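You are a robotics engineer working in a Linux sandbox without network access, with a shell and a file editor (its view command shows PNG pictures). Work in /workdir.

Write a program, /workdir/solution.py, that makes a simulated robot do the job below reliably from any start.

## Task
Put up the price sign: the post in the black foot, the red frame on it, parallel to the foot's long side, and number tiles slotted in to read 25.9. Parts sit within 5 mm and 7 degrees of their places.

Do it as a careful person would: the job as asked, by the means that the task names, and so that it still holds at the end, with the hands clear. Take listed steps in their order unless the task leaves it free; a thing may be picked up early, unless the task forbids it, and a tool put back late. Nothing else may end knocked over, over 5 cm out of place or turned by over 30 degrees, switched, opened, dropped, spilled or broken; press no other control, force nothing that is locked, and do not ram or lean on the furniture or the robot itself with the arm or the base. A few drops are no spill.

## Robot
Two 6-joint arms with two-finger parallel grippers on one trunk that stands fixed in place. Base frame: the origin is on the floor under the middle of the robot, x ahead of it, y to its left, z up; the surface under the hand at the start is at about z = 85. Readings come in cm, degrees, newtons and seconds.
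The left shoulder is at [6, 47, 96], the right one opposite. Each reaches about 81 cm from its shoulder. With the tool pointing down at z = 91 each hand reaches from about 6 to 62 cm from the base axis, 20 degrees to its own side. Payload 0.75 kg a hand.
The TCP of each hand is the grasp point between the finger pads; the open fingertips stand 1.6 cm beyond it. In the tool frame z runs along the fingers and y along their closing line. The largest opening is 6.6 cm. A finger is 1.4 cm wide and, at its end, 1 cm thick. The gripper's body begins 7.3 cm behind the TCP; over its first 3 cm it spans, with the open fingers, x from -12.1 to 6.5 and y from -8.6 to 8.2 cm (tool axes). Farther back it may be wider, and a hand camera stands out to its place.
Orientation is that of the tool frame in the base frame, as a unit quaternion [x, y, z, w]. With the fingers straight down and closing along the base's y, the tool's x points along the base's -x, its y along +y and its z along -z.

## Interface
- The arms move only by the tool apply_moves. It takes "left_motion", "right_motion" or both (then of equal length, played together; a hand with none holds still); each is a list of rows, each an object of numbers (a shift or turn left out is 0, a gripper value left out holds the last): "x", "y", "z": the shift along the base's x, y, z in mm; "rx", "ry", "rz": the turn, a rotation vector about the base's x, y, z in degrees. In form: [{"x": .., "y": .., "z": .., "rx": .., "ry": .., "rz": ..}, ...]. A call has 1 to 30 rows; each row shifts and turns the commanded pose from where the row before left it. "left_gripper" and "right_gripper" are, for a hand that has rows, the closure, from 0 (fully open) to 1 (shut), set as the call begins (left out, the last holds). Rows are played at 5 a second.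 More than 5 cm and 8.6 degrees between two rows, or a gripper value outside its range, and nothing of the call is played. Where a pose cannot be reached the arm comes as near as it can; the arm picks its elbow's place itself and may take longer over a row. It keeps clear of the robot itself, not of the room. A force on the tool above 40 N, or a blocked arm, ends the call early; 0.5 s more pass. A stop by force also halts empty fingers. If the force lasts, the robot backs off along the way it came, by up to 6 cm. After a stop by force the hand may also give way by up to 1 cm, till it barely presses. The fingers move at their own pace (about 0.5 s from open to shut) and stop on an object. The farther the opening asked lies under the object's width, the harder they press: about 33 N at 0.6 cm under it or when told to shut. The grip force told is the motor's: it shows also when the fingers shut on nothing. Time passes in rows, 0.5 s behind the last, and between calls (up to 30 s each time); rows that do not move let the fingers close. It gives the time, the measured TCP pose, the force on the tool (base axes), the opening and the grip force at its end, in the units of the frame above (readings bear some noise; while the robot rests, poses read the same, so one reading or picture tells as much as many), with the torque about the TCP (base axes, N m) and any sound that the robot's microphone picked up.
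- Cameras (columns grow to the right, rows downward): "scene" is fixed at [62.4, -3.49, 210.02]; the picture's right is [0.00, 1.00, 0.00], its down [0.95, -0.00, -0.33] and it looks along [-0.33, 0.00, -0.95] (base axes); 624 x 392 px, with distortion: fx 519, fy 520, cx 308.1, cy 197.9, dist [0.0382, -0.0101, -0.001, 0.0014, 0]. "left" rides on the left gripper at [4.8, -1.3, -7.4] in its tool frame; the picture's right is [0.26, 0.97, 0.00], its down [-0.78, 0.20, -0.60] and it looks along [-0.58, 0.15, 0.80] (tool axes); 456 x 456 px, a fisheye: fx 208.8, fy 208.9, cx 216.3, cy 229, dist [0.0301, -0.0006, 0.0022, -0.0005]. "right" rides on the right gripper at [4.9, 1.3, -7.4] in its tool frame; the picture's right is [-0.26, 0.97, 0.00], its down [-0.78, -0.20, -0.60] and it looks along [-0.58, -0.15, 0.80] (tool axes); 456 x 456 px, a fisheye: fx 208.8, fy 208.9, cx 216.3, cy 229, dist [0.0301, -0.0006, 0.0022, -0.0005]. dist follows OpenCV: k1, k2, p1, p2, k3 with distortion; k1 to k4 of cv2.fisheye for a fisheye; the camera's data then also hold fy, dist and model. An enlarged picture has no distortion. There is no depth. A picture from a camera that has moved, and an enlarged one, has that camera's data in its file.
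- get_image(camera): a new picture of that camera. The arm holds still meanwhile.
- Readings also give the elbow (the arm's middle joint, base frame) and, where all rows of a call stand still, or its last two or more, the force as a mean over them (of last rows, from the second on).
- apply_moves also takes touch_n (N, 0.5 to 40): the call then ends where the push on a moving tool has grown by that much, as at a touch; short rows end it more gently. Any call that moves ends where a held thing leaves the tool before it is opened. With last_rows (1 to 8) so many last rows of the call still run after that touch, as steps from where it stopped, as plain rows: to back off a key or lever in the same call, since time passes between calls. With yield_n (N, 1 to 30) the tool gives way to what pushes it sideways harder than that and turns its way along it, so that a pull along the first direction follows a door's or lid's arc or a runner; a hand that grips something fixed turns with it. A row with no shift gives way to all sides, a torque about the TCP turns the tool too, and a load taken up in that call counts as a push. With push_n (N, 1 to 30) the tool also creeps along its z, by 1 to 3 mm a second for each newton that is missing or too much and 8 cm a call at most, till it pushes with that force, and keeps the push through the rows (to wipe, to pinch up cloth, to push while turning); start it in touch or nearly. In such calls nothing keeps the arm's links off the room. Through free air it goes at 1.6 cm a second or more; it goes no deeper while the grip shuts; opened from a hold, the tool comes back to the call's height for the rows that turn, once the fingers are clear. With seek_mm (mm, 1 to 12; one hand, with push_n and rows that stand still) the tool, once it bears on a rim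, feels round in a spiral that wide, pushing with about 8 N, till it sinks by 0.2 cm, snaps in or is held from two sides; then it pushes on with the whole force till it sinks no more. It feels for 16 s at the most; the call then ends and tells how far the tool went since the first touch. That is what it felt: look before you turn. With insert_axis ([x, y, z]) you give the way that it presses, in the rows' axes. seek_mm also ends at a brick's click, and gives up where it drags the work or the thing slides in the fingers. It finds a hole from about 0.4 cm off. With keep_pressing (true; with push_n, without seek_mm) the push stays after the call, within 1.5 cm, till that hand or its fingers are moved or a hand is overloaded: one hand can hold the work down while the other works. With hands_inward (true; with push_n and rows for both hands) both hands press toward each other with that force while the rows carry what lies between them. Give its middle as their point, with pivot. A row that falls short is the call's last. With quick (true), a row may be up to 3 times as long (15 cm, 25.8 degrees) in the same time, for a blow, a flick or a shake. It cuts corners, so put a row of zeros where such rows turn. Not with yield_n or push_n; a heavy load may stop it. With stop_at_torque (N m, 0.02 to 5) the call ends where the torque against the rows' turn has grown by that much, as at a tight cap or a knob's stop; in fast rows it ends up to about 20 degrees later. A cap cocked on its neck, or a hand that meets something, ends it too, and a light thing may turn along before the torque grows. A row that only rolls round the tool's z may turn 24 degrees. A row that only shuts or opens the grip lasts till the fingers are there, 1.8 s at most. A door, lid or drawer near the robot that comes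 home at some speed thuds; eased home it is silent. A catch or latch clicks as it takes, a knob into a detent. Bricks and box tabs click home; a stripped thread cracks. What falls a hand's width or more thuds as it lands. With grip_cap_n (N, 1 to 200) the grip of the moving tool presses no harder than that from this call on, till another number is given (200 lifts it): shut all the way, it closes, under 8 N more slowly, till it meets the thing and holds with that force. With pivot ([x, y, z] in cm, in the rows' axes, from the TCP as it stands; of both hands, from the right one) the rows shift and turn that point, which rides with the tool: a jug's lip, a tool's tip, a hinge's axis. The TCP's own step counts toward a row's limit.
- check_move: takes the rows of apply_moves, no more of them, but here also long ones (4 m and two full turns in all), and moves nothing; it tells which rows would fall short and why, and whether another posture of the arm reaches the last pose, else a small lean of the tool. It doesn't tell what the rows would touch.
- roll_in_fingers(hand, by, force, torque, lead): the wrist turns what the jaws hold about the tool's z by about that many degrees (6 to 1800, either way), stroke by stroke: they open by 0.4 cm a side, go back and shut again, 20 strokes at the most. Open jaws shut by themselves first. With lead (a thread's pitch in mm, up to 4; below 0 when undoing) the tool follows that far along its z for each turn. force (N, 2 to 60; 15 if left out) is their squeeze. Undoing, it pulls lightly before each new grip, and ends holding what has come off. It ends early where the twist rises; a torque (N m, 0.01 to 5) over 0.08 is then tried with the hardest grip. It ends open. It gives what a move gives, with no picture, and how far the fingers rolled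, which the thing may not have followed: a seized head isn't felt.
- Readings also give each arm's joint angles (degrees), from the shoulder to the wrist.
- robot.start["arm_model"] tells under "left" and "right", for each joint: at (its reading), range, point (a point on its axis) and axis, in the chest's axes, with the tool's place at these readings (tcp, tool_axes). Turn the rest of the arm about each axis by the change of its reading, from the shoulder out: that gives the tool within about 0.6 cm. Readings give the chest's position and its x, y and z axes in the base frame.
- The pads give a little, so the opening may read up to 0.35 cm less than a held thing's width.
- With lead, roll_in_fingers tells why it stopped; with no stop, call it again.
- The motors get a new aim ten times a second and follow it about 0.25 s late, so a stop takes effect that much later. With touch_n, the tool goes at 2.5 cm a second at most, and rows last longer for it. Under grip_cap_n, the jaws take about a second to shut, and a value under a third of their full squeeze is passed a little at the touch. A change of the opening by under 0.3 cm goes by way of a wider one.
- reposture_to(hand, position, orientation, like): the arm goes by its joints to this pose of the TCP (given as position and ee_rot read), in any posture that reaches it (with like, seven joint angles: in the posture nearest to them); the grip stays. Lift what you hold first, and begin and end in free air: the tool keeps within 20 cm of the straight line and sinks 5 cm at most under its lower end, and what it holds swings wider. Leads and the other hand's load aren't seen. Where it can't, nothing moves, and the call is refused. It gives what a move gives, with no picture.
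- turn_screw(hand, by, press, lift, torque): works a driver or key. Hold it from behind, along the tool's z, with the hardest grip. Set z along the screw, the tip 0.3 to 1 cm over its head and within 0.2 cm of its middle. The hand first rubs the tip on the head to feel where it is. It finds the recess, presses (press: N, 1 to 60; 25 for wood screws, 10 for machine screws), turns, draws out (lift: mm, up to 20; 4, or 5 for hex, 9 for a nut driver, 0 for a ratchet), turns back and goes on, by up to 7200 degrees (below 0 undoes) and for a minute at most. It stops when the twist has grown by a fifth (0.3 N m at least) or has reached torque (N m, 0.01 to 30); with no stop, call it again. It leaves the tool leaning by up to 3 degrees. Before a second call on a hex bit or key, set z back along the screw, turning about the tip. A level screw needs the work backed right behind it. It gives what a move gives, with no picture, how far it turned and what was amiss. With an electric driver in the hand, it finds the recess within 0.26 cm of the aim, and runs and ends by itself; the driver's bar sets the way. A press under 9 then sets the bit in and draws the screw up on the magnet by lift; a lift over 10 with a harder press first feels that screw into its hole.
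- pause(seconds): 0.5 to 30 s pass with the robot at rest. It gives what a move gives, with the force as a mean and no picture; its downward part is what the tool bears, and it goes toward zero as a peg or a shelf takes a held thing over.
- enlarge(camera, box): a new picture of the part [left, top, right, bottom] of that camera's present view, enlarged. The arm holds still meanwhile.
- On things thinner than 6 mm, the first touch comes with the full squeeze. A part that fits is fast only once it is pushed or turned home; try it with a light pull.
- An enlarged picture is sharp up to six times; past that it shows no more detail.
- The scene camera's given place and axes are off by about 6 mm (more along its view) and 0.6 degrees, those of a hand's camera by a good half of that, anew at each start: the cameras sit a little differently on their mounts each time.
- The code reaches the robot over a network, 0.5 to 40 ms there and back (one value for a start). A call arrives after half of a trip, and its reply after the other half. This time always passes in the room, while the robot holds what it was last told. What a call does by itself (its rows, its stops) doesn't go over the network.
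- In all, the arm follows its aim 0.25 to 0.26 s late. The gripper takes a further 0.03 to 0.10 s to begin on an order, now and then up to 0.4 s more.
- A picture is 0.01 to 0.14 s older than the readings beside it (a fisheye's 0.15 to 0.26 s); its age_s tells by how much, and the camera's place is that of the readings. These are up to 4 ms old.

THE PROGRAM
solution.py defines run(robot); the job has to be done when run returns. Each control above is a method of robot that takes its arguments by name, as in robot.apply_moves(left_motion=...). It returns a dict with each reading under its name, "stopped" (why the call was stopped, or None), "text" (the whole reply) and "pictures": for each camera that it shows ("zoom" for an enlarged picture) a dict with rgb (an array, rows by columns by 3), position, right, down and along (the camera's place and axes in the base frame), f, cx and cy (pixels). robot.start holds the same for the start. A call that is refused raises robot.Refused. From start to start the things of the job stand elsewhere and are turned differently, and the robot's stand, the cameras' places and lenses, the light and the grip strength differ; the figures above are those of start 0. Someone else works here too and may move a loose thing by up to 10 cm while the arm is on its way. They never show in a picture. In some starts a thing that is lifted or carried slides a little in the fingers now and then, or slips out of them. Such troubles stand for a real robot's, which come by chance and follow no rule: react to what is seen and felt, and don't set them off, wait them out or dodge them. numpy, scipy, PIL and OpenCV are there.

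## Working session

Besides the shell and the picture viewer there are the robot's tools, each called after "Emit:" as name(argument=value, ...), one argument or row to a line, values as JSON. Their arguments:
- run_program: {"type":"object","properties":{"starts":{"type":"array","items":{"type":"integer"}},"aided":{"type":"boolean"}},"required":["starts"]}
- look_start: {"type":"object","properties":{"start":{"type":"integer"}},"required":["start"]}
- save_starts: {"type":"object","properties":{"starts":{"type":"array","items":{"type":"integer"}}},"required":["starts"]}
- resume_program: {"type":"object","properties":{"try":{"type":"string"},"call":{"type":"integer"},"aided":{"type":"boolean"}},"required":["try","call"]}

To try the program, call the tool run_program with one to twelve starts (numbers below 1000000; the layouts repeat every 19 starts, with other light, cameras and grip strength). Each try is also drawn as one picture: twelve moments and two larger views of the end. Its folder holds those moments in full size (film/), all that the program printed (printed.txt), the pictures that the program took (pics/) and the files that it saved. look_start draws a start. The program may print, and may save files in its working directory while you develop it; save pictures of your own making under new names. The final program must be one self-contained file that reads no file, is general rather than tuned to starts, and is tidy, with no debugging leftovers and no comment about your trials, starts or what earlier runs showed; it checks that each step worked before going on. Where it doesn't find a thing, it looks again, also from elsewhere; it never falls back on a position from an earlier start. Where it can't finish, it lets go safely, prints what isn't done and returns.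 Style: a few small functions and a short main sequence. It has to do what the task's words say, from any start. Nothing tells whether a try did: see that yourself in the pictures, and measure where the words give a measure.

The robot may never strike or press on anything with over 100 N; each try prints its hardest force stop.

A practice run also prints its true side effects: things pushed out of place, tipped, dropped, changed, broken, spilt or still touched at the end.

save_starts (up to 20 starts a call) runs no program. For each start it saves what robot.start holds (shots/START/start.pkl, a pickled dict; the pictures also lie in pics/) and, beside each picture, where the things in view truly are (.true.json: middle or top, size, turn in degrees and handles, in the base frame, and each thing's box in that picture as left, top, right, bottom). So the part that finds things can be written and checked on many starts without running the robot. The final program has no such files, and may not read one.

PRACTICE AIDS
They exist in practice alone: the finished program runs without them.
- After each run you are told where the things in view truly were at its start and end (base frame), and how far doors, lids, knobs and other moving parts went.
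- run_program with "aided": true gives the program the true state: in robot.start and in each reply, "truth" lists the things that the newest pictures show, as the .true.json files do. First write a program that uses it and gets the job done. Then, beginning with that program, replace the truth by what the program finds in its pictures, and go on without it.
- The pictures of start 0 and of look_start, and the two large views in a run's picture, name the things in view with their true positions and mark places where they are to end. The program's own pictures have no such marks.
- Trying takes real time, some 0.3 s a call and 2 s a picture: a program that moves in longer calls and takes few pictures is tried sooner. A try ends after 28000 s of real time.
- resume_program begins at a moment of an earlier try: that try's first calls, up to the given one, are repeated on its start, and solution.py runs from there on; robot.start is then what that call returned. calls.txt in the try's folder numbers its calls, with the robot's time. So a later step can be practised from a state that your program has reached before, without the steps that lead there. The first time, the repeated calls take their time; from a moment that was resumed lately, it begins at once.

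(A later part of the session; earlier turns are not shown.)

Emit:
run_program(
  starts=[178,179,180,181,182,183],
  aided=true,
)

```text
start 178: the program ran to its end; ended at 791 s after 374 calls; force stops 0; side effects: none; picture: runs/046_start178/film.png
truly, at the start (base frame, cm): sign foot middle [31.6, 3.8, 86.9], turned -27.0 degrees; sign post middle [39.9, -17.6, 91.1], turned -97.0 degrees; price frame middle [44.6, -1.8, 88.8], turned -102.0 degrees; number two tile middle [34.9, -35.1, 88.9], turned -97.0 degrees; number five tile middle [42.0, -23.5, 88.9], turned -97.0 degrees; number nine tile middle [40.5, -35.8, 88.9], turned -97.0 degrees; number eight tile middle [36.4, -22.8, 88.9], turned -97.0 degrees; number one tile middle [35.7, -29.0, 88.9], turned -97.0 degrees; number four tile middle [41.2, -29.6, 88.9], turned -97.0 degrees; tile holder middle [38.7, -27.3, 86.2], turned -97.0 degrees; power switch middle [52.7, 15.5, 90.0], turned to 10.0 degrees (shut -10.0, open 10.0); clear key middle [57.5, 13.0, 89.9], slid to -0.0 (shut 0.0, open 0.3); print key middle [57.5, 18.0, 89.9], slid to -0.0 (shut 0.0, open 0.3); right-foot cream plush mule middle [67.0, -22.6, 88.8], turned -87.0 degrees; price station middle [66.5, 6.5, 95.7], turned -90.0 degrees
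truly, at the end (base frame, cm): sign foot middle [31.7, -0.1, 86.9], turned -1.0 degrees; sign post middle [31.7, -0.1, 91.7], turned -2.0 degrees; price frame middle [31.6, -0.1, 98.6], turned 178.0 degrees; number two tile middle [34.9, -0.2, 101.1], turned 178.0 degrees; number five tile middle [30.5, -0.1, 101.1], turned 178.0 degrees; number nine tile middle [25.4, 0.1, 101.1], turned 178.0 degrees; number one tile middle [35.6, -29.0, 88.9], turned -97.0 degrees; number four tile middle [41.2, -29.6, 88.9], turned -97.0 degrees; number eight tile middle [36.4, -22.8, 88.9], turned -97.0 degrees; tile holder middle [38.6, -27.3, 86.2], turned -97.0 degrees
truly, parts that move: power switch turns from -10 (shut) to 10 (open) degrees: 10 at the start, 10 to 10 on the way, 10 at the end; clear key slides from 0 (shut) to 3 (open) mm: -0 at the start, -0 to -0 on the way, -0 at the end; print key slides from 0 (shut) to 3 (open) mm: -0 at the start, -0 to -0 on the way, -0 at the end; left bench drawer slides from 0 (shut) to 380 (open) mm: 0 at the start, 0 to 0 on the way, 0 at the end; printer lid turns from 0 (shut) to 105 (open) degrees: -0 at the start, -0 to -0 on the way, -0 at the end
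Setback: dropped on purpose

start 179: the program ran to its end; ended at 593 s after 262 calls; force stops 0; side effects: none; picture: runs/046_start179/film.png
truly, at the start (base frame, cm): sign foot middle [45.5, 5.8, 86.9], turned 84.0 degrees; sign post middle [40.4, -9.1, 91.1], turned -87.0 degrees; price frame middle [49.4, 21.9, 88.8], turned 168.0 degrees; number two tile middle [38.4, -27.3, 88.9], turned -87.0 degrees; number five tile middle [43.4, -14.6, 88.9], turned -87.0 degrees; number nine tile middle [44.0, -27.0, 88.9], turned -87.0 degrees; number eight tile middle [37.8, -14.9, 88.9], turned -87.0 degrees; number one tile middle [38.1, -21.1, 88.9], turned -87.0 degrees; tile holder middle [40.8, -18.9, 86.2], turned -87.0 degrees; number four tile middle [43.7, -20.8, 88.9], turned -87.0 degrees; power switch middle [62.7, 30.5, 90.0], turned to 10.0 degrees (shut -10.0, open 10.0); clear key middle [67.5, 28.0, 89.9], slid to -0.0 (shut 0.0, open 0.3); left bench drawer middle [52.2, -11.2, 69.1], slid to 0.0 (shut 0.0, open 38.0); print key middle [67.5, 33.0, 89.9], slid to -0.0 (shut 0.0, open 0.3)
truly, at the end (base frame, cm): sign foot middle [40.4, 6.9, 86.9], turned 74.0 degrees; sign post middle [7.5, 21.3, 5.4], turned 59.0 degrees; price frame middle [49.4, 21.9, 88.8], turned 168.0 degrees; number two tile middle [38.4, -27.3, 88.9], turned -87.0 degrees; number five tile middle [43.4, -14.6, 88.9], turned -87.0 degrees; number nine tile middle [44.0, -27.0, 88.9], turned -87.0 degrees; number one tile middle [38.1, -21.1, 88.9], turned -87.0 degrees; number four tile middle [43.7, -20.8, 88.9], turned -87.0 degrees; number eight tile middle [37.8, -14.9, 88.9], turned -87.0 degrees
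truly, parts that move: power switch turns from -10 (shut) to 10 (open) degrees: 10 at the start, 10 to 10 on the way, 10 at the end; clear key slides from 0 (shut) to 3 (open) mm: -0 at the start, -0 to -0 on the way, -0 at the end; left bench drawer slides from 0 (shut) to 380 (open) mm: 0 at the start, 0 to 0 on the way, 0 at the end; print key slides from 0 (shut) to 3 (open) mm: -0 at the start, -0 to -0 on the way, -0 at the end; printer lid turns from 0 (shut) to 105 (open) degrees: -0 at the start, -0 to -0 on the way, -0 at the end
Setback: dropped on purpose
Setback: the post is not found
Setback: the post is not found
Setback: the post is not found
Setback: the post is not found
Setback: the post is not found
Giving up: too many setbacks
Not done: the post is not in its place
Not done: the frame is not in its place
Not done: the tile 2 is not in its place
Not done: the tile 5 is not in its place
Not done: the tile 9 is not in its place

start 180: the program ran to its end; ended at 527 s after 200 calls; force stops 0; side effects: none; picture: runs/046_start180/film.png
truly, at the start (base frame, cm): sign foot middle [31.6, 8.2, 86.9], turned -79.0 degrees; sign post middle [35.0, -10.7, 91.1], turned -68.0 degrees; price frame middle [44.5, 3.3, 88.8], turned -102.0 degrees; number two tile middle [39.3, -28.4, 88.9], turned -68.0 degrees; number five tile middle [39.8, -14.8, 88.9], turned -68.0 degrees; number nine tile middle [44.4, -26.3, 88.9], turned -68.0 degrees; number eight tile middle [34.6, -16.9, 88.9], turned -68.0 degrees; left-foot black cat slipper middle [67.0, -75.3, 89.4], turned -91.0 degrees; right-foot black cat slipper middle [67.0, -63.5, 89.4], turned -88.0 degrees; right bench drawer middle [42.2, -58.9, 69.1], slid to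 0.0 (shut 0.0, open 38.0); power switch middle [52.7, 30.5, 90.0], turned to 10.0 degrees (shut -10.0, open 10.0); right-foot pink corduroy mule middle [67.0, -87.3, 89.1], turned -89.0 degrees; delivery tray middle [67.5, -81.5, 88.5], turned -90.0 degrees; number one tile middle [36.9, -22.7, 88.9], turned -68.0 degrees; number four tile middle [42.1, -20.5, 88.9], turned -68.0 degrees; tile holder middle [38.7, -19.7, 86.2], turned -68.0 degrees
truly, at the end (base frame, cm): sign foot middle [27.5, 6.3, 86.9], turned -105.0 degrees; sign post middle [40.6, -5.2, 85.8], turned -163.0 degrees; price frame middle [44.6, 3.3, 88.8], turned -101.0 degrees; number two tile middle [39.3, -28.4, 88.9], turned -68.0 degrees; number five tile middle [39.6, -14.8, 88.9], turned -68.0 degrees; number nine tile middle [44.5, -26.2, 88.9], turned -68.0 degrees; number one tile middle [36.9, -22.6, 88.9], turned -68.0 degrees; number eight tile middle [34.6, -16.9, 88.9], turned -68.0 degrees; number four tile middle [42.1, -20.5, 88.9], turned -68.0 degrees; tile holder middle [38.8, -19.7, 86.2], turned -68.0 degrees
truly, parts that move: right bench drawer slides from 0 (shut) to 380 (open) mm: 0 at the start, 0 to 0 on the way, 0 at the end; power switch turns from -10 (shut) to 10 (open) degrees: 10 at the start, 10 to 10 on the way, 10 at the end; clear key slides from 0 (shut) to 3 (open) mm: -0 at the start, -0 to -0 on the way, -0 at the end; print key slides from 0 (shut) to 3 (open) mm: -0 at the start, -0 to -0 on the way, -0 at the end; left bench drawer slides from 0 (shut) to 380 (open) mm: 0 at the start, 0 to 0 on the way, 0 at the end
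Setback: dropped on purpose
Setback: the arms cannot reach the parts
Setback: something is in the way of the right hand
Setback: the arms cannot reach the parts
Setback: the arms cannot reach the parts
Setback: the arms cannot reach the parts
Giving up: too many setbacks
Not done: the post is not in its place
Not done: the frame is not in its place
Not done: the tile 2 is not in its place
Not done: the tile 5 is not in its place
Not done: the tile 9 is not in its place

start 181: the program ran to its end; ended at 825 s after 398 calls; force stops 0; side effects: none; picture: runs/046_start181/film.png
truly, at the start (base frame, cm): sign foot middle [37.7, 1.8, 86.9], turned 145.0 degrees; sign post middle [33.2, -13.3, 91.1], turned -85.0 degrees; price frame middle [37.5, 21.2, 88.8], turned 4.0 degrees; number two tile middle [32.0, -31.5, 88.9], turned -85.0 degrees; number five tile middle [36.4, -18.7, 88.9], turned -85.0 degrees; number nine tile middle [37.5, -31.0, 88.9], turned -85.0 degrees; number eight tile middle [30.9, -19.2, 88.9], turned -85.0 degrees; number one tile middle [31.4, -25.3, 88.9], turned -85.0 degrees; number four tile middle [37.0, -24.9, 88.9], turned -85.0 degrees; tile holder middle [34.0, -23.1, 86.2], turned -85.0 degrees; power switch middle [52.7, 25.5, 90.0], turned to 10.0 degrees (shut -10.0, open 10.0); clear key middle [57.5, 23.0, 89.9], slid to -0.0 (shut 0.0, open 0.3); print key middle [57.5, 28.0, 89.9], slid to -0.0 (shut 0.0, open 0.3); price station middle [66.5, 16.5, 95.7], turned -90.0 degrees; left bench drawer middle [42.2, -16.2, 69.1], slid to 0.0 (shut 0.0, open 38.0)
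truly, at the end (base frame, cm): sign foot middle [37.7, 1.8, 86.9], turned 79.0 degrees; sign post middle [37.7, 1.8, 91.7], turned 169.0 degrees; price frame middle [37.7, 1.8, 98.6], turned -101.0 degrees; number two tile middle [38.4, 5.0, 101.1], turned -101.0 degrees; number five tile middle [37.5, 0.8, 101.1], turned -101.0 degrees; number nine tile middle [36.5, -4.3, 101.1], turned -101.0 degrees; number one tile middle [31.2, -25.4, 88.9], turned -85.0 degrees; number four tile middle [36.8, -24.9, 88.9], turned -85.0 degrees; number eight tile middle [30.7, -19.2, 88.9], turned -85.0 degrees; tile holder middle [33.8, -23.1, 86.2], turned -85.0 degrees
truly, parts that move: power switch turns from -10 (shut) to 10 (open) degrees: 10 at the start, 10 to 10 on the way, 10 at the end; clear key slides from 0 (shut) to 3 (open) mm: -0 at the start, -0 to -0 on the way, -0 at the end; print key slides from 0 (shut) to 3 (open) mm: -0 at the start, -0 to -0 on the way, -0 at the end; left bench drawer slides from 0 (shut) to 380 (open) mm: 0 at the start, 0 to 0 on the way, 0 at the end; printer lid turns from 0 (shut) to 105 (open) degrees: -0 at the start, -0 to -0 on the way, -0 at the end; right bench drawer slides from 0 (shut) to 380 (open) mm: 0 at the start, 0 to 0 on the way, 0 at the end
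Setback: dropped on purpose
Setback: the post is not found

start 182: the program ran to its end; ended at 758 s after 371 calls; force stops 0; side effects: none; picture: runs/046_start182/film.png
truly, at the start (base frame, cm): sign foot middle [45.9, -7.1, 86.9], turned 97.0 degrees; sign post middle [51.8, -23.2, 91.1], turned -106.0 degrees; price frame middle [47.0, 13.7, 88.8], turned 149.0 degrees; number two tile middle [44.0, -39.7, 88.9], turned -106.0 degrees; number five tile middle [52.9, -29.4, 88.9], turned -106.0 degrees; number nine tile middle [49.4, -41.3, 88.9], turned -106.0 degrees; power switch middle [62.7, 15.5, 90.0], turned to 10.0 degrees (shut -10.0, open 10.0); number eight tile middle [47.5, -27.8, 88.9], turned -106.0 degrees; clear key middle [67.5, 13.0, 89.9], slid to -0.0 (shut 0.0, open 0.3); print key middle [67.5, 18.0, 89.9], slid to -0.0 (shut 0.0, open 0.3); right bench drawer middle [52.2, -73.9, 69.1], slid to 0.0 (shut 0.0, open 38.0)
truly, at the end (base frame, cm): sign foot middle [45.9, -7.1, 86.9], turned 97.0 degrees; sign post middle [46.0, -7.2, 91.7], turned -83.0 degrees; price frame middle [45.9, -7.2, 98.6], turned -83.0 degrees; number two tile middle [45.5, -3.9, 101.1], turned -83.0 degrees; number five tile middle [46.0, -8.2, 101.1], turned -83.0 degrees; number nine tile middle [46.7, -13.3, 101.1], turned -83.0 degrees; number one tile middle [45.5, -33.8, 88.9], turned -106.0 degrees; number four tile middle [50.9, -35.4, 88.9], turned -106.0 degrees; number eight tile middle [47.3, -27.8, 88.9], turned -107.0 degrees; tile holder middle [48.8, -32.7, 86.2], turned -106.0 degrees
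truly, parts that move: power switch turns from -10 (shut) to 10 (open) degrees: 10 at the start, 10 to 10 on the way, 10 at the end; clear key slides from 0 (shut) to 3 (open) mm: -0 at the start, -0 to -0 on the way, -0 at the end; print key slides from 0 (shut) to 3 (open) mm: -0 at the start, -0 to -0 on the way, -0 at the end; right bench drawer slides from 0 (shut) to 380 (open) mm: 0 at the start, 0 to 0 on the way, 0 at the end; left bench drawer slides from 0 (shut) to 380 (open) mm: 0 at the start, 0 to 0 on the way, 0 at the end; printer lid turns from 0 (shut) to 105 (open) degrees: -0 at the start, -0 to -0 on the way, -0 at the end
Setback: dropped on purpose

start 183: the program ran to its end; ended at 678 s after 336 calls; force stops 0; side effects: none; picture: runs/046_start183/film.png
truly, at the start (base frame, cm): sign foot middle [41.6, -8.3, 86.9], turned -101.0 degrees; sign post middle [54.0, -26.1, 91.1], turned -96.0 degrees; price frame middle [45.9, 6.0, 88.8], turned -179.0 degrees; number two tile middle [49.5, -43.8, 88.9], turned -96.0 degrees; number five tile middle [56.2, -32.0, 88.9], turned -96.0 degrees; number nine tile middle [55.0, -44.3, 88.9], turned -96.0 degrees; power switch middle [62.7, 10.5, 90.0], turned to 10.0 degrees (shut -10.0, open 10.0); clear key middle [67.5, 8.0, 89.9], slid to -0.0 (shut 0.0, open 0.3); print key middle [67.5, 13.0, 89.9], slid to -0.0 (shut 0.0, open 0.3); right bench drawer middle [52.2, -78.9, 69.1], slid to 0.0 (shut 0.0, open 38.0); number eight tile middle [50.7, -31.4, 88.9], turned -96.0 degrees
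truly, at the end (base frame, cm): sign foot middle [41.6, -8.3, 86.9], turned -101.0 degrees; sign post middle [41.6, -8.3, 91.7], turned 79.0 degrees; price frame middle [41.6, -8.4, 98.6], turned -101.0 degrees; number two tile middle [42.2, -5.1, 101.1], turned -101.0 degrees; number five tile middle [41.3, -9.4, 101.1], turned -101.0 degrees; number nine tile middle [40.4, -14.4, 101.1], turned -100.0 degrees; number one tile middle [50.1, -37.6, 88.9], turned -96.0 degrees; number eight tile middle [50.7, -31.4, 88.9], turned -96.0 degrees
truly, parts that move: power switch turns from -10 (shut) to 10 (open) degrees: 10 at the start, 10 to 10 on the way, 10 at the end; clear key slides from 0 (shut) to 3 (open) mm: -0 at the start, -0 to -0 on the way, -0 at the end; print key slides from 0 (shut) to 3 (open) mm: -0 at the start, -0 to -0 on the way, -0 at the end; right bench drawer slides from 0 (shut) to 380 (open) mm: 0 at the start, 0 to 0 on the way, 0 at the end; left bench drawer slides from 0 (shut) to 380 (open) mm: 0 at the start, 0 to 0 on the way, 0 at the end; printer lid turns from 0 (shut) to 105 (open) degrees: -0 at the start, -0 to -0 on the way, -0 at the end
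Setback: dropped on purpose
```

```bash
cd /workdir && ls && cat build.sh && cat hooks.py && wc -l src/*.py && tail -c 5000 runs/046_start180/log.txt
```

```text
__pycache__
an1.py
an2.py
an3.py
an4.py
build.sh
cal_fing.py
cal_fing2.py
cal_frame.py
cal_rest.py
calib.py
collect.py
dev.py
devlib.py
explore1.py
explore2.py
explore3.py
explore4.py
explore5.py
explore6.py
feas.py
hooks.py
kin.py
layouts.py
lib0.py
mont.py
old
par.sh
pics
replay.py
runs
shots
solution.py
src
start0
summ.py
t10.py
t11.py
t12.py
t13.py
t14.py
t15.py
t16.py
t17.py
t18.py
t19.py
t2.py
t20.py
t21.py
t22.py
t23.py
t24.py
t25.py
t26.py
t27.py
t28.py
t29.py
t3.py
t30.py
t31.py
t4.py
t40.py
t41.py
t42.py
t43.py
t44.py
t45.py
t46.py
t47.py
t48.py
t5.py
t50.py
t51.py
t52.py
t53.py
t54.py
t55.py
t56.py
t57.py
t6.py
t7.py
t8.py
t9.py
t_find.py
t_plan.py
t_plan2.py
test_glide.py
test_settle.py
tmp
#!/bin/sh
cd /workdir; cat src/[a-y]_*.py $@ > solution.py; python -m py_compile solution.py


# ======== development hooks
import pickle, io, time as _time
RESUME = None
DROP = None
BLIND = False
np.set_printoptions(precision=2, suppress=True, linewidth=200, floatmode='fixed')
_log = open('log.txt', 'w')
_state = dict(n=0, truth={}, calls=0, t=0, reply=None, pics=0, replies=[], robot=None)
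_SHAPES = dict(NOWHERE=NOWHERE, FOOT=FOOT, POST=POST, FRAME=FRAME, TILE=TILE, HOLDER=HOLDER, FINGER=FINGER, PALM=PALM, Body=Body, Seat=Seat, Camera=Camera, Arm=Arm, Bench=Bench, Picture=Picture)
def _p(*a): print(f"[{_state['calls']} {_state['t']:.0f}s]", *a, file=_log, flush=True)
def _dumps(obj):
    class P(pickle.Pickler):
        def persistent_id(s, o):
            if isinstance(o, _Robot): return 'robot'
            if isinstance(o, np.ndarray) and o.ndim == 3 and o.shape[0] > 100: return ('rgb', o.shape)
            return next((k for k, v in _SHAPES.items() if v is o), None)
    f = io.BytesIO(); P(f).dump(obj); return f.getvalue()
def _loads(data, robot):
    class U(pickle.Unpickler):
        def persistent_load(s, k): return robot if k == 'robot' else np.zeros(k[1], np.uint8) if k[0] == 'rgb' else _SHAPES[k]
    return U(io.BytesIO(data)).load()
_USUAL = ('left joints allow', 'right joints allow', 't:', 'left_', 'right_', 'chest', 'It is shown', 'Picture', 'picture')
class _Robot:
    def __init__(s, r): s.r = r; s.start = r.start; s.Refused = r.Refused
    def __getattr__(s, name):
        def call(**k):
            reply = getattr(s.r, name)(**k); _state['calls'] += 1; _state['t'] = reply.get('t', _state['t'])
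            if 'left_force' in reply: _state['reply'] = reply
            for t in reply.get('truth') or []: _state['truth'][t['name']] = t
            pic = name in ('get_image', 'enlarge'); _state['pics'] += pic
            _state['replies'].append(({k: v for k, v in reply.items() if k not in ('pictures', 'text', 'truth')}, _state['pics'] if pic else None))
            odd = [l for l in reply.get('text', '').split('\n') if l.strip() and not l.startswith(_USUAL)]
            if reply.get('stopped') or (odd and not pic and _state.setdefault('odd', {}).setdefault(odd[0][:12], []).__len__() < 3):
                _p('TEXT', reply.get('stopped'), [l[:200] for l in odd]); odd and _state.setdefault('odd', {}).setdefault(odd[0][:12], []).append(1)
            return reply
        return call
_NAMES = {'foot': 'sign foot', 'post': 'sign post', 'frame': 'price frame', 'holder': 'tile holder'}
def _tname(bench, b):
    return _NAMES.get(b.name) or 'number %s tile' % ['eight', 'one', 'two', 'five', 'four', 'nine'][bench.tiles.index(b)]
def _true_rel(bench, a, b):
    T = _state['truth']; ta, tb = T.get(_tname(bench, a)), T.get(_tname(bench, b))
    if not ta or not tb: return ''
    mid = lambda x: apply(x.world, [0, 0, x.shape.corners[:, 2].max() / 2])
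    d = (np.array(ta['centre']) - tb['centre']) - (mid(a) - mid(b))
    return f"true-est {d @ b.world[:3, :3]} yaw {wrap(ta['yaw'] - tb['yaw'] - yaw_of(a.world) + yaw_of(b.world) + 45) % 90 - 45:.0f} tilts {ta.get('tilt')} {tb.get('tilt')}"
_fit, _pics = fit, []
def fit(pictures, *a, **k):
    _pics[:] = pictures; return _fit(pictures, *a, **k)
def _ag(bodies, bench): return '/'.join('%.0f' % (100 * agreement([p], bodies, bench.bodies)) for p in _pics)
def _watch(name, report):
    inner = globals()[name]
    def outer(*a):
        before, n = _dumps(a), len(_state['replies'])
        try: return inner(*a)
        finally:
            _state['n'] += 1
            pickle.dump((name, before, _state['replies'][n:], _dumps(a), dict(_state['truth'])), open('s%03d.pkl' % _state['n'], 'wb'))
            _p('s%03d' % _state['n'], *report(*a))
    globals()[name] = outer
_watch('look', lambda bench, arm, base, focus: ('look', arm.side, base.name, to_vector(arm.hand.pose), _ag(bench.on(base), bench)))
_watch('look_at_load', lambda bench, arm, seat: ('load', arm.held.name, 'off', to_vector(inverse(seat.world @ shift(z=seat.depth)) @ arm.held.world), 'grip', to_vector(arm.grip.pose), _ag(bench.on(seat.root), bench), _ag([arm.held], bench), _true_rel(bench, arm.held, seat.parent)))
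_best = best_fit
def best_fit(*a, **k):
    _state['share'] = r = _best(*a, **k); return r
_seated = is_seated
def is_seated(bench, w, part):
    r = _seated(bench, w, part); _p('  seated', part.name, r, 'share %.2f' % _state['share'], 'height %.2f' % (part.pose - part.home)[2, 3], _true_rel(bench, part, part.root)); return r
_watch('find', lambda bench, whole, root: ('find', root.name, whole.camera.name, apply(root.world, root.shape.corners.mean(axis=0)), 'x', root.world[:3, 0], 'z', root.world[:3, 2], _ag([root], bench), *[_state['truth'].get(_tname(bench, root), {}).get(k) for k in ('centre', 'yaw', 'tilt')]))
_find = find
def find(bench, whole, root):
    blind = ['foot', 'frame', 'holder'][int(abs(bench.scene.home[0, 3]) * 100) % 3]
    if BLIND and whole.camera is bench.scene and root.name == blind: return NO_MATCH
    return _find(bench, whole, root)
_deliver = deliver
def deliver(bench, arm, seat):
    part = arm.held
    _state.setdefault('spot', bench.frame.world if bench.frame.parent is None else bench.errand[1].world)
    if DROP and part.name in DROP and not _state.get('dropped' + part.name):
        _state['dropped' + part.name] = True
        rnd = np.random.default_rng(int(abs(arm.robot.start['left_position'][0]) * 1000 + abs(arm.robot.start['right_position'][1]) * 100))
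        if 'high' in DROP:
            d = (seat.world - part.world)[:2, 3] * rnd.uniform(0, 0.8)
            arm.travel(shift(*d, 103 - part.world[2, 3]) @ arm.hand.world)
        elif part.name == 'frame':
            w = part.world; sign = rnd.choice([-1, 1]); mid = shift(z=4)
            arm.follow([hand_for(arm, shift(z=-3 * s) @ w @ mid @ turn(x=sign * 35 * s) @ inverse(mid)) for s in np.linspace(0, 1, 12)])
        elif 'free' in DROP:
            arm.travel(shift(*(_state['spot'] - part.world)[:2, 3] + [0, 0], 0) @ arm.hand.world)
            w = part.world; sign = rnd.choice([-1, 1]); mid = shift(z=4)
            arm.follow([hand_for(arm, shift(z=-6.5 * s) @ w @ mid @ turn(x=-25 * s) @ inverse(mid)) for s in np.linspace(0, 1, 12)])
        _p('DROP', part.name); arm.set_opening(4); arm.rest(); arm.set_opening(0)
        raise Trouble('dropped on purpose')
    return _deliver(bench, arm, seat)
_watch('calibrate', lambda arm: ('mount', arm.side, arm.camera.pose[:3, 3], ['%.2f' % agreement([p], arm.fingers) for p in _pics]))
_lift = Arm.lift
def _lifted(s, height, stride=0.5):
    _lift(s, height, stride)
    if height < 0 and s.held: _state.setdefault('steps', []).append((s.held.world, _state['reply'][s.side + '_force'][2]))
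Arm.lift = _lifted
_press = press_home
def press_home(arm, seat):
    _state['steps'] = [(arm.held.world, _state['reply'][arm.side + '_force'][2])]
    try: return _press(arm, seat)
    finally: _p('  press', ' '.join('(%.2f %.2f %.2f|%.0f)' % (*(inverse(seat.world) @ w)[:3, 3], f) for w, f in _state['steps']))
_plan = plan_sign
def plan_sign(bench):
    t = _time.process_time(); moves = _plan(bench)
    _p('PLAN', bench.facing, [(p.name, (pl - p.world)[:2, 3].round().tolist(), round(wrap(yaw_of(pl) - yaw_of(p.world)))) for p, pl in moves], '%.0fs' % (_time.process_time() - t)); return moves
_see = go_and_see
def go_and_see(bench, arms, point, headings, tilts):
    arm = _see(bench, arms, point, headings, tilts); w = arm.hand.world
    _p('  see', arm.side, 'aside %.0f tilt %.0f dist %.0f strain %.2f' % (min(abs(wrap(bearing(w[:3, 1]) - 90 - h)) for h in headings), np.degrees(np.arccos(-w[2, 2])), np.linalg.norm(w[:3, 3] - point), arm.strain(w)))
    return arm
_pick = take_hold
def take_hold(bench, arm, part, g):
    _p('GRASP', part.name, arm.side, 'x %.1f' % apply(g, [0.3, 0, 0.9])[0], 'heading %.0f tilt %.0f' % (bearing(g[:3, :3] @ [-0.3, 0, 1]), np.degrees(np.arccos(-g[2, 2]))), 'lies' * bool(lies(part)), 'strain %.2f' % arm.strain(part.world @ g))
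    _pick(bench, arm, part, g); _p('  held', arm.opening, to_vector(arm.grip.pose))
_transfer = transfer
def transfer(bench, *a):
    open('r%03d.pkl' % _state['calls'], 'wb').write(_dumps(bench)); return _transfer(bench, *a)
_down = Arm.come_down
def _come_down(s, goal, *a, **k):
    n = _state['calls']; _down(s, goal, *a, **k)
    if _state['calls'] - n > 4: _p('  down', s.side, 'calls', _state['calls'] - n, (s.hand.world - goal)[:3, 3], '%.2f' % misfit(s.hand.world, goal))
Arm.come_down = _come_down
_init = Trouble.__init__
def _trouble(s, text):
    _init(s, text)
    if 'no hand can' not in text: _p('TROUBLE', text)
Trouble.__init__ = _trouble
_run, _Bench = run, Bench
def run(robot):
    global Bench
    robot = _Robot(robot)
    if RESUME: Bench = lambda robot: _loads(open(RESUME, 'rb').read(), robot)
    try: _run(robot)
    except Trouble as e: print('TROUBLE', e)
    _p('END cpu %.0f' % _time.process_time())
  149 src/a_geometry.py
   67 src/b_parts.py
  241 src/c_vision.py
  267 src/d_arm.py
   91 src/e_find.py
  203 src/f_bench.py
  215 src/g_plan.py
  286 src/h_job.py
 1519 total
8  0.00] z [0.00 0.00 1.00] 91 [44.5, 3.3, 88.8] -102.0 0
[73 165s] s016 find holder scene [ 39.55 -20.19  86.36] x [ 0.38 -0.93  0.00] z [0.00 0.00 1.00] 97 [38.7, -19.7, 86.2] -68.0 0
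[73 165s] PLAN 180 [] 0s
[73 165s] GRASP post right x 0.0 heading 180 tilt 40  strain 0.00
[79 187s] s017 look right holder [-0.20 -0.30  0.13 -0.20  0.24  0.00] 94/98
[83 194s] s018 look right holder [-0.10 -0.25  0.07 -0.08  0.28  0.13] 93/90
[85 201s]   held 1.51 [ 0.05  0.00 -0.12  0.00  0.14  0.00]
[87 210s] DROP post
[88 212s] TEXT None ['heard: thud']
[90 214s] TROUBLE dropped on purpose
[99 229s] s019 find foot scene [32.48  6.03 87.15] x [0.03 1.00 0.00] z [0.00 0.00 1.00] 95 [31.8, 6.2, 86.9] -92.0 0
[102 229s] s020 find frame scene [45.09  2.36 90.58] x [-0.19 -0.98  0.00] z [0.00 0.00 1.00] 89 [44.6, 3.3, 88.8] -101.0 0
[103 229s] s021 find holder scene [ 39.52 -20.21  86.36] x [ 0.38 -0.93  0.00] z [0.00 0.00 1.00] 98 [38.7, -19.8, 86.2] -68.0 0
[105 245s]   see left aside 11 tilt 40 dist 16 strain 0.53
[108 246s] s022 look left foot [ 0.28 -0.03 -0.12 -0.16 -0.51 -0.31] 76/54
[108 246s]   seated post False share 0.14 height 0.76 true-est [-11.17  -9.16  -6.66] yaw 19 tilts 90 0
[111 262s]   see right aside 11 tilt 40 dist 16 strain 0.15
[114 263s] s023 look right holder [ 0.12  0.02  0.21  0.42  0.07 -0.30] 75/64
[114 263s]   seated post False share 0.25 height 0.00 true-est [-2.89  7.30 -5.30] yaw -5 tilts 90 0
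[117 272s] s024 find post scene [42.32 -7.15 85.35] x [ 0.96  0.29 -0.01] z [ 0.29 -0.96 -0.04] 98 [40.6, -5.2, 85.8] -163.0 90
[117 272s] PLAN 0 [('foot', [-4.0, 0.0], -13)] 75s
[117 272s] GRASP foot left x 0.0 heading -90 tilt 30  strain 0.00
[122 311s] s025 look left foot [ 0.17 -0.20 -0.16 -0.56 -0.22 -0.50] 100/100
[128 323s] s026 look left foot [ 0.09 -0.14 -0.05 -0.54 -0.24 -0.63] 90/100
[130 330s]   held 2.8 [-0.10  0.00  0.06  0.00  0.10  0.00]
[138 350s] s027 find foot scene [28.29  6.09 87.15] x [0.25 0.97 0.00] z [0.00 0.00 1.00] 100 [27.5, 6.3, 86.9] -105.0 0
[139 350s] s028 find frame scene [45.10  2.36 90.58] x [-0.19 -0.98  0.00] z [0.00 0.00 1.00] 92 [44.6, 3.3, 88.8] -101.0 0
[140 350s] s029 find holder scene [ 39.52 -20.21  86.36] x [ 0.38 -0.93  0.00] z [0.00 0.00 1.00] 98 [38.7, -19.8, 86.2] -68.0 0
[141 350s] s030 find post scene [41.29 -3.72 85.58] x [-0.96 -0.29  0.01] z [-0.29  0.95  0.07] 96 [40.6, -5.2, 85.8] -163.0 90
[141 350s] TROUBLE the arms cannot reach the parts
[150 388s] s031 find foot scene [28.25  6.02 87.15] x [0.26 0.97 0.00] z [0.00 0.00 1.00] 92 [27.5, 6.3, 86.9] -105.0 0
[153 388s] s032 find frame scene [45.10  2.36 90.58] x [-0.19 -0.98  0.00] z [0.00 0.00 1.00] 91 [44.6, 3.3, 88.8] -101.0 0
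[154 388s] s033 find holder scene [ 39.52 -20.21  86.36] x [ 0.38 -0.93  0.00] z [0.00 0.00 1.00] 98 [38.7, -19.8, 86.2] -68.0 0
[156 388s] s034 find post scene [42.30 -6.83 85.30] x [-0.96 -0.29  0.01] z [ 0.29 -0.96 -0.05] 92 [40.6, -5.2, 85.8] -163.0 90
[156 388s] PLAN 180 [('post', [-6.0, 10.0], -30)] 13s
[156 388s] GRASP post right x -0.0 heading 90 tilt 90 lies strain 0.38
[161 420s] s035 look right post [ 0.17  0.07 -0.56  0.05  0.09 -0.02] 94/100
[165 426s] s036 look right post [ 0.06  0.02 -0.16  0.00 -0.07 -0.01] 100/90
[167 431s] TROUBLE something is in the way of the right hand
[174 441s] s037 find foot scene [28.26  6.01 87.15] x [0.26 0.97 0.00] z [0.00 0.00 1.00] 90 [27.5, 6.3, 86.9] -105.0 0
[177 441s] s038 find frame scene [45.09  2.36 90.58] x [-0.19 -0.98  0.00] z [0.00 0.00 1.00] 89 [44.6, 3.3, 88.8] -101.0 0
[178 441s] s039 find holder scene [ 39.55 -20.17  86.36] x [ 0.38 -0.93  0.00] z [0.00 0.00 1.00] 99 [38.8, -19.7, 86.2] -68.0 0
[179 441s] s040 find post scene [41.35 -3.46 84.92] x [ 0.96  0.28 -0.01] z [-0.28  0.96  0.02] 97 [40.6, -5.2, 85.8] -163.0 90
[179 441s] TROUBLE the arms cannot reach the parts
[186 484s] s041 find foot scene [28.25  6.02 87.15] x [0.26 0.97 0.00] z [0.00 0.00 1.00] 91 [27.5, 6.3, 86.9] -105.0 0
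[187 484s] s042 find frame scene [45.10  2.36 90.58] x [-0.19 -0.98  0.00] z [0.00 0.00 1.00] 91 [44.6, 3.3, 88.8] -101.0 0
[188 484s] s043 find holder scene [ 39.55 -20.17  86.36] x [ 0.38 -0.93  0.00] z [0.00 0.00 1.00] 99 [38.8, -19.7, 86.2] -68.0 0
[190 484s] s044 find post scene [42.29 -6.81 85.26] x [-0.96 -0.29  0.01] z [ 0.29 -0.96 -0.06] 91 [40.6, -5.2, 85.8] -163.0 90
[190 484s] TROUBLE the arms cannot reach the parts
[197 522s] s045 find foot scene [28.27  6.10 87.15] x [0.25 0.97 0.00] z [0.00 0.00 1.00] 95 [27.5, 6.3, 86.9] -105.0 0
[198 522s] s046 find frame scene [45.10  2.36 90.58] x [-0.19 -0.98  0.00] z [0.00 0.00 1.00] 92 [44.6, 3.3, 88.8] -101.0 0
[199 522s] s047 find holder scene [ 39.55 -20.16  86.36] x [ 0.38 -0.93  0.00] z [0.00 0.00 1.00] 99 [38.8, -19.7, 86.2] -68.0 0
[200 522s] s048 find post scene [41.29 -3.66 85.40] x [ 0.96  0.29 -0.01] z [-0.29  0.95  0.07] 95 [40.6, -5.2, 85.8] -163.0 90
[200 522s] TROUBLE the arms cannot reach the parts
[200 522s] TROUBLE too many setbacks
[200 522s] END cpu 471
```

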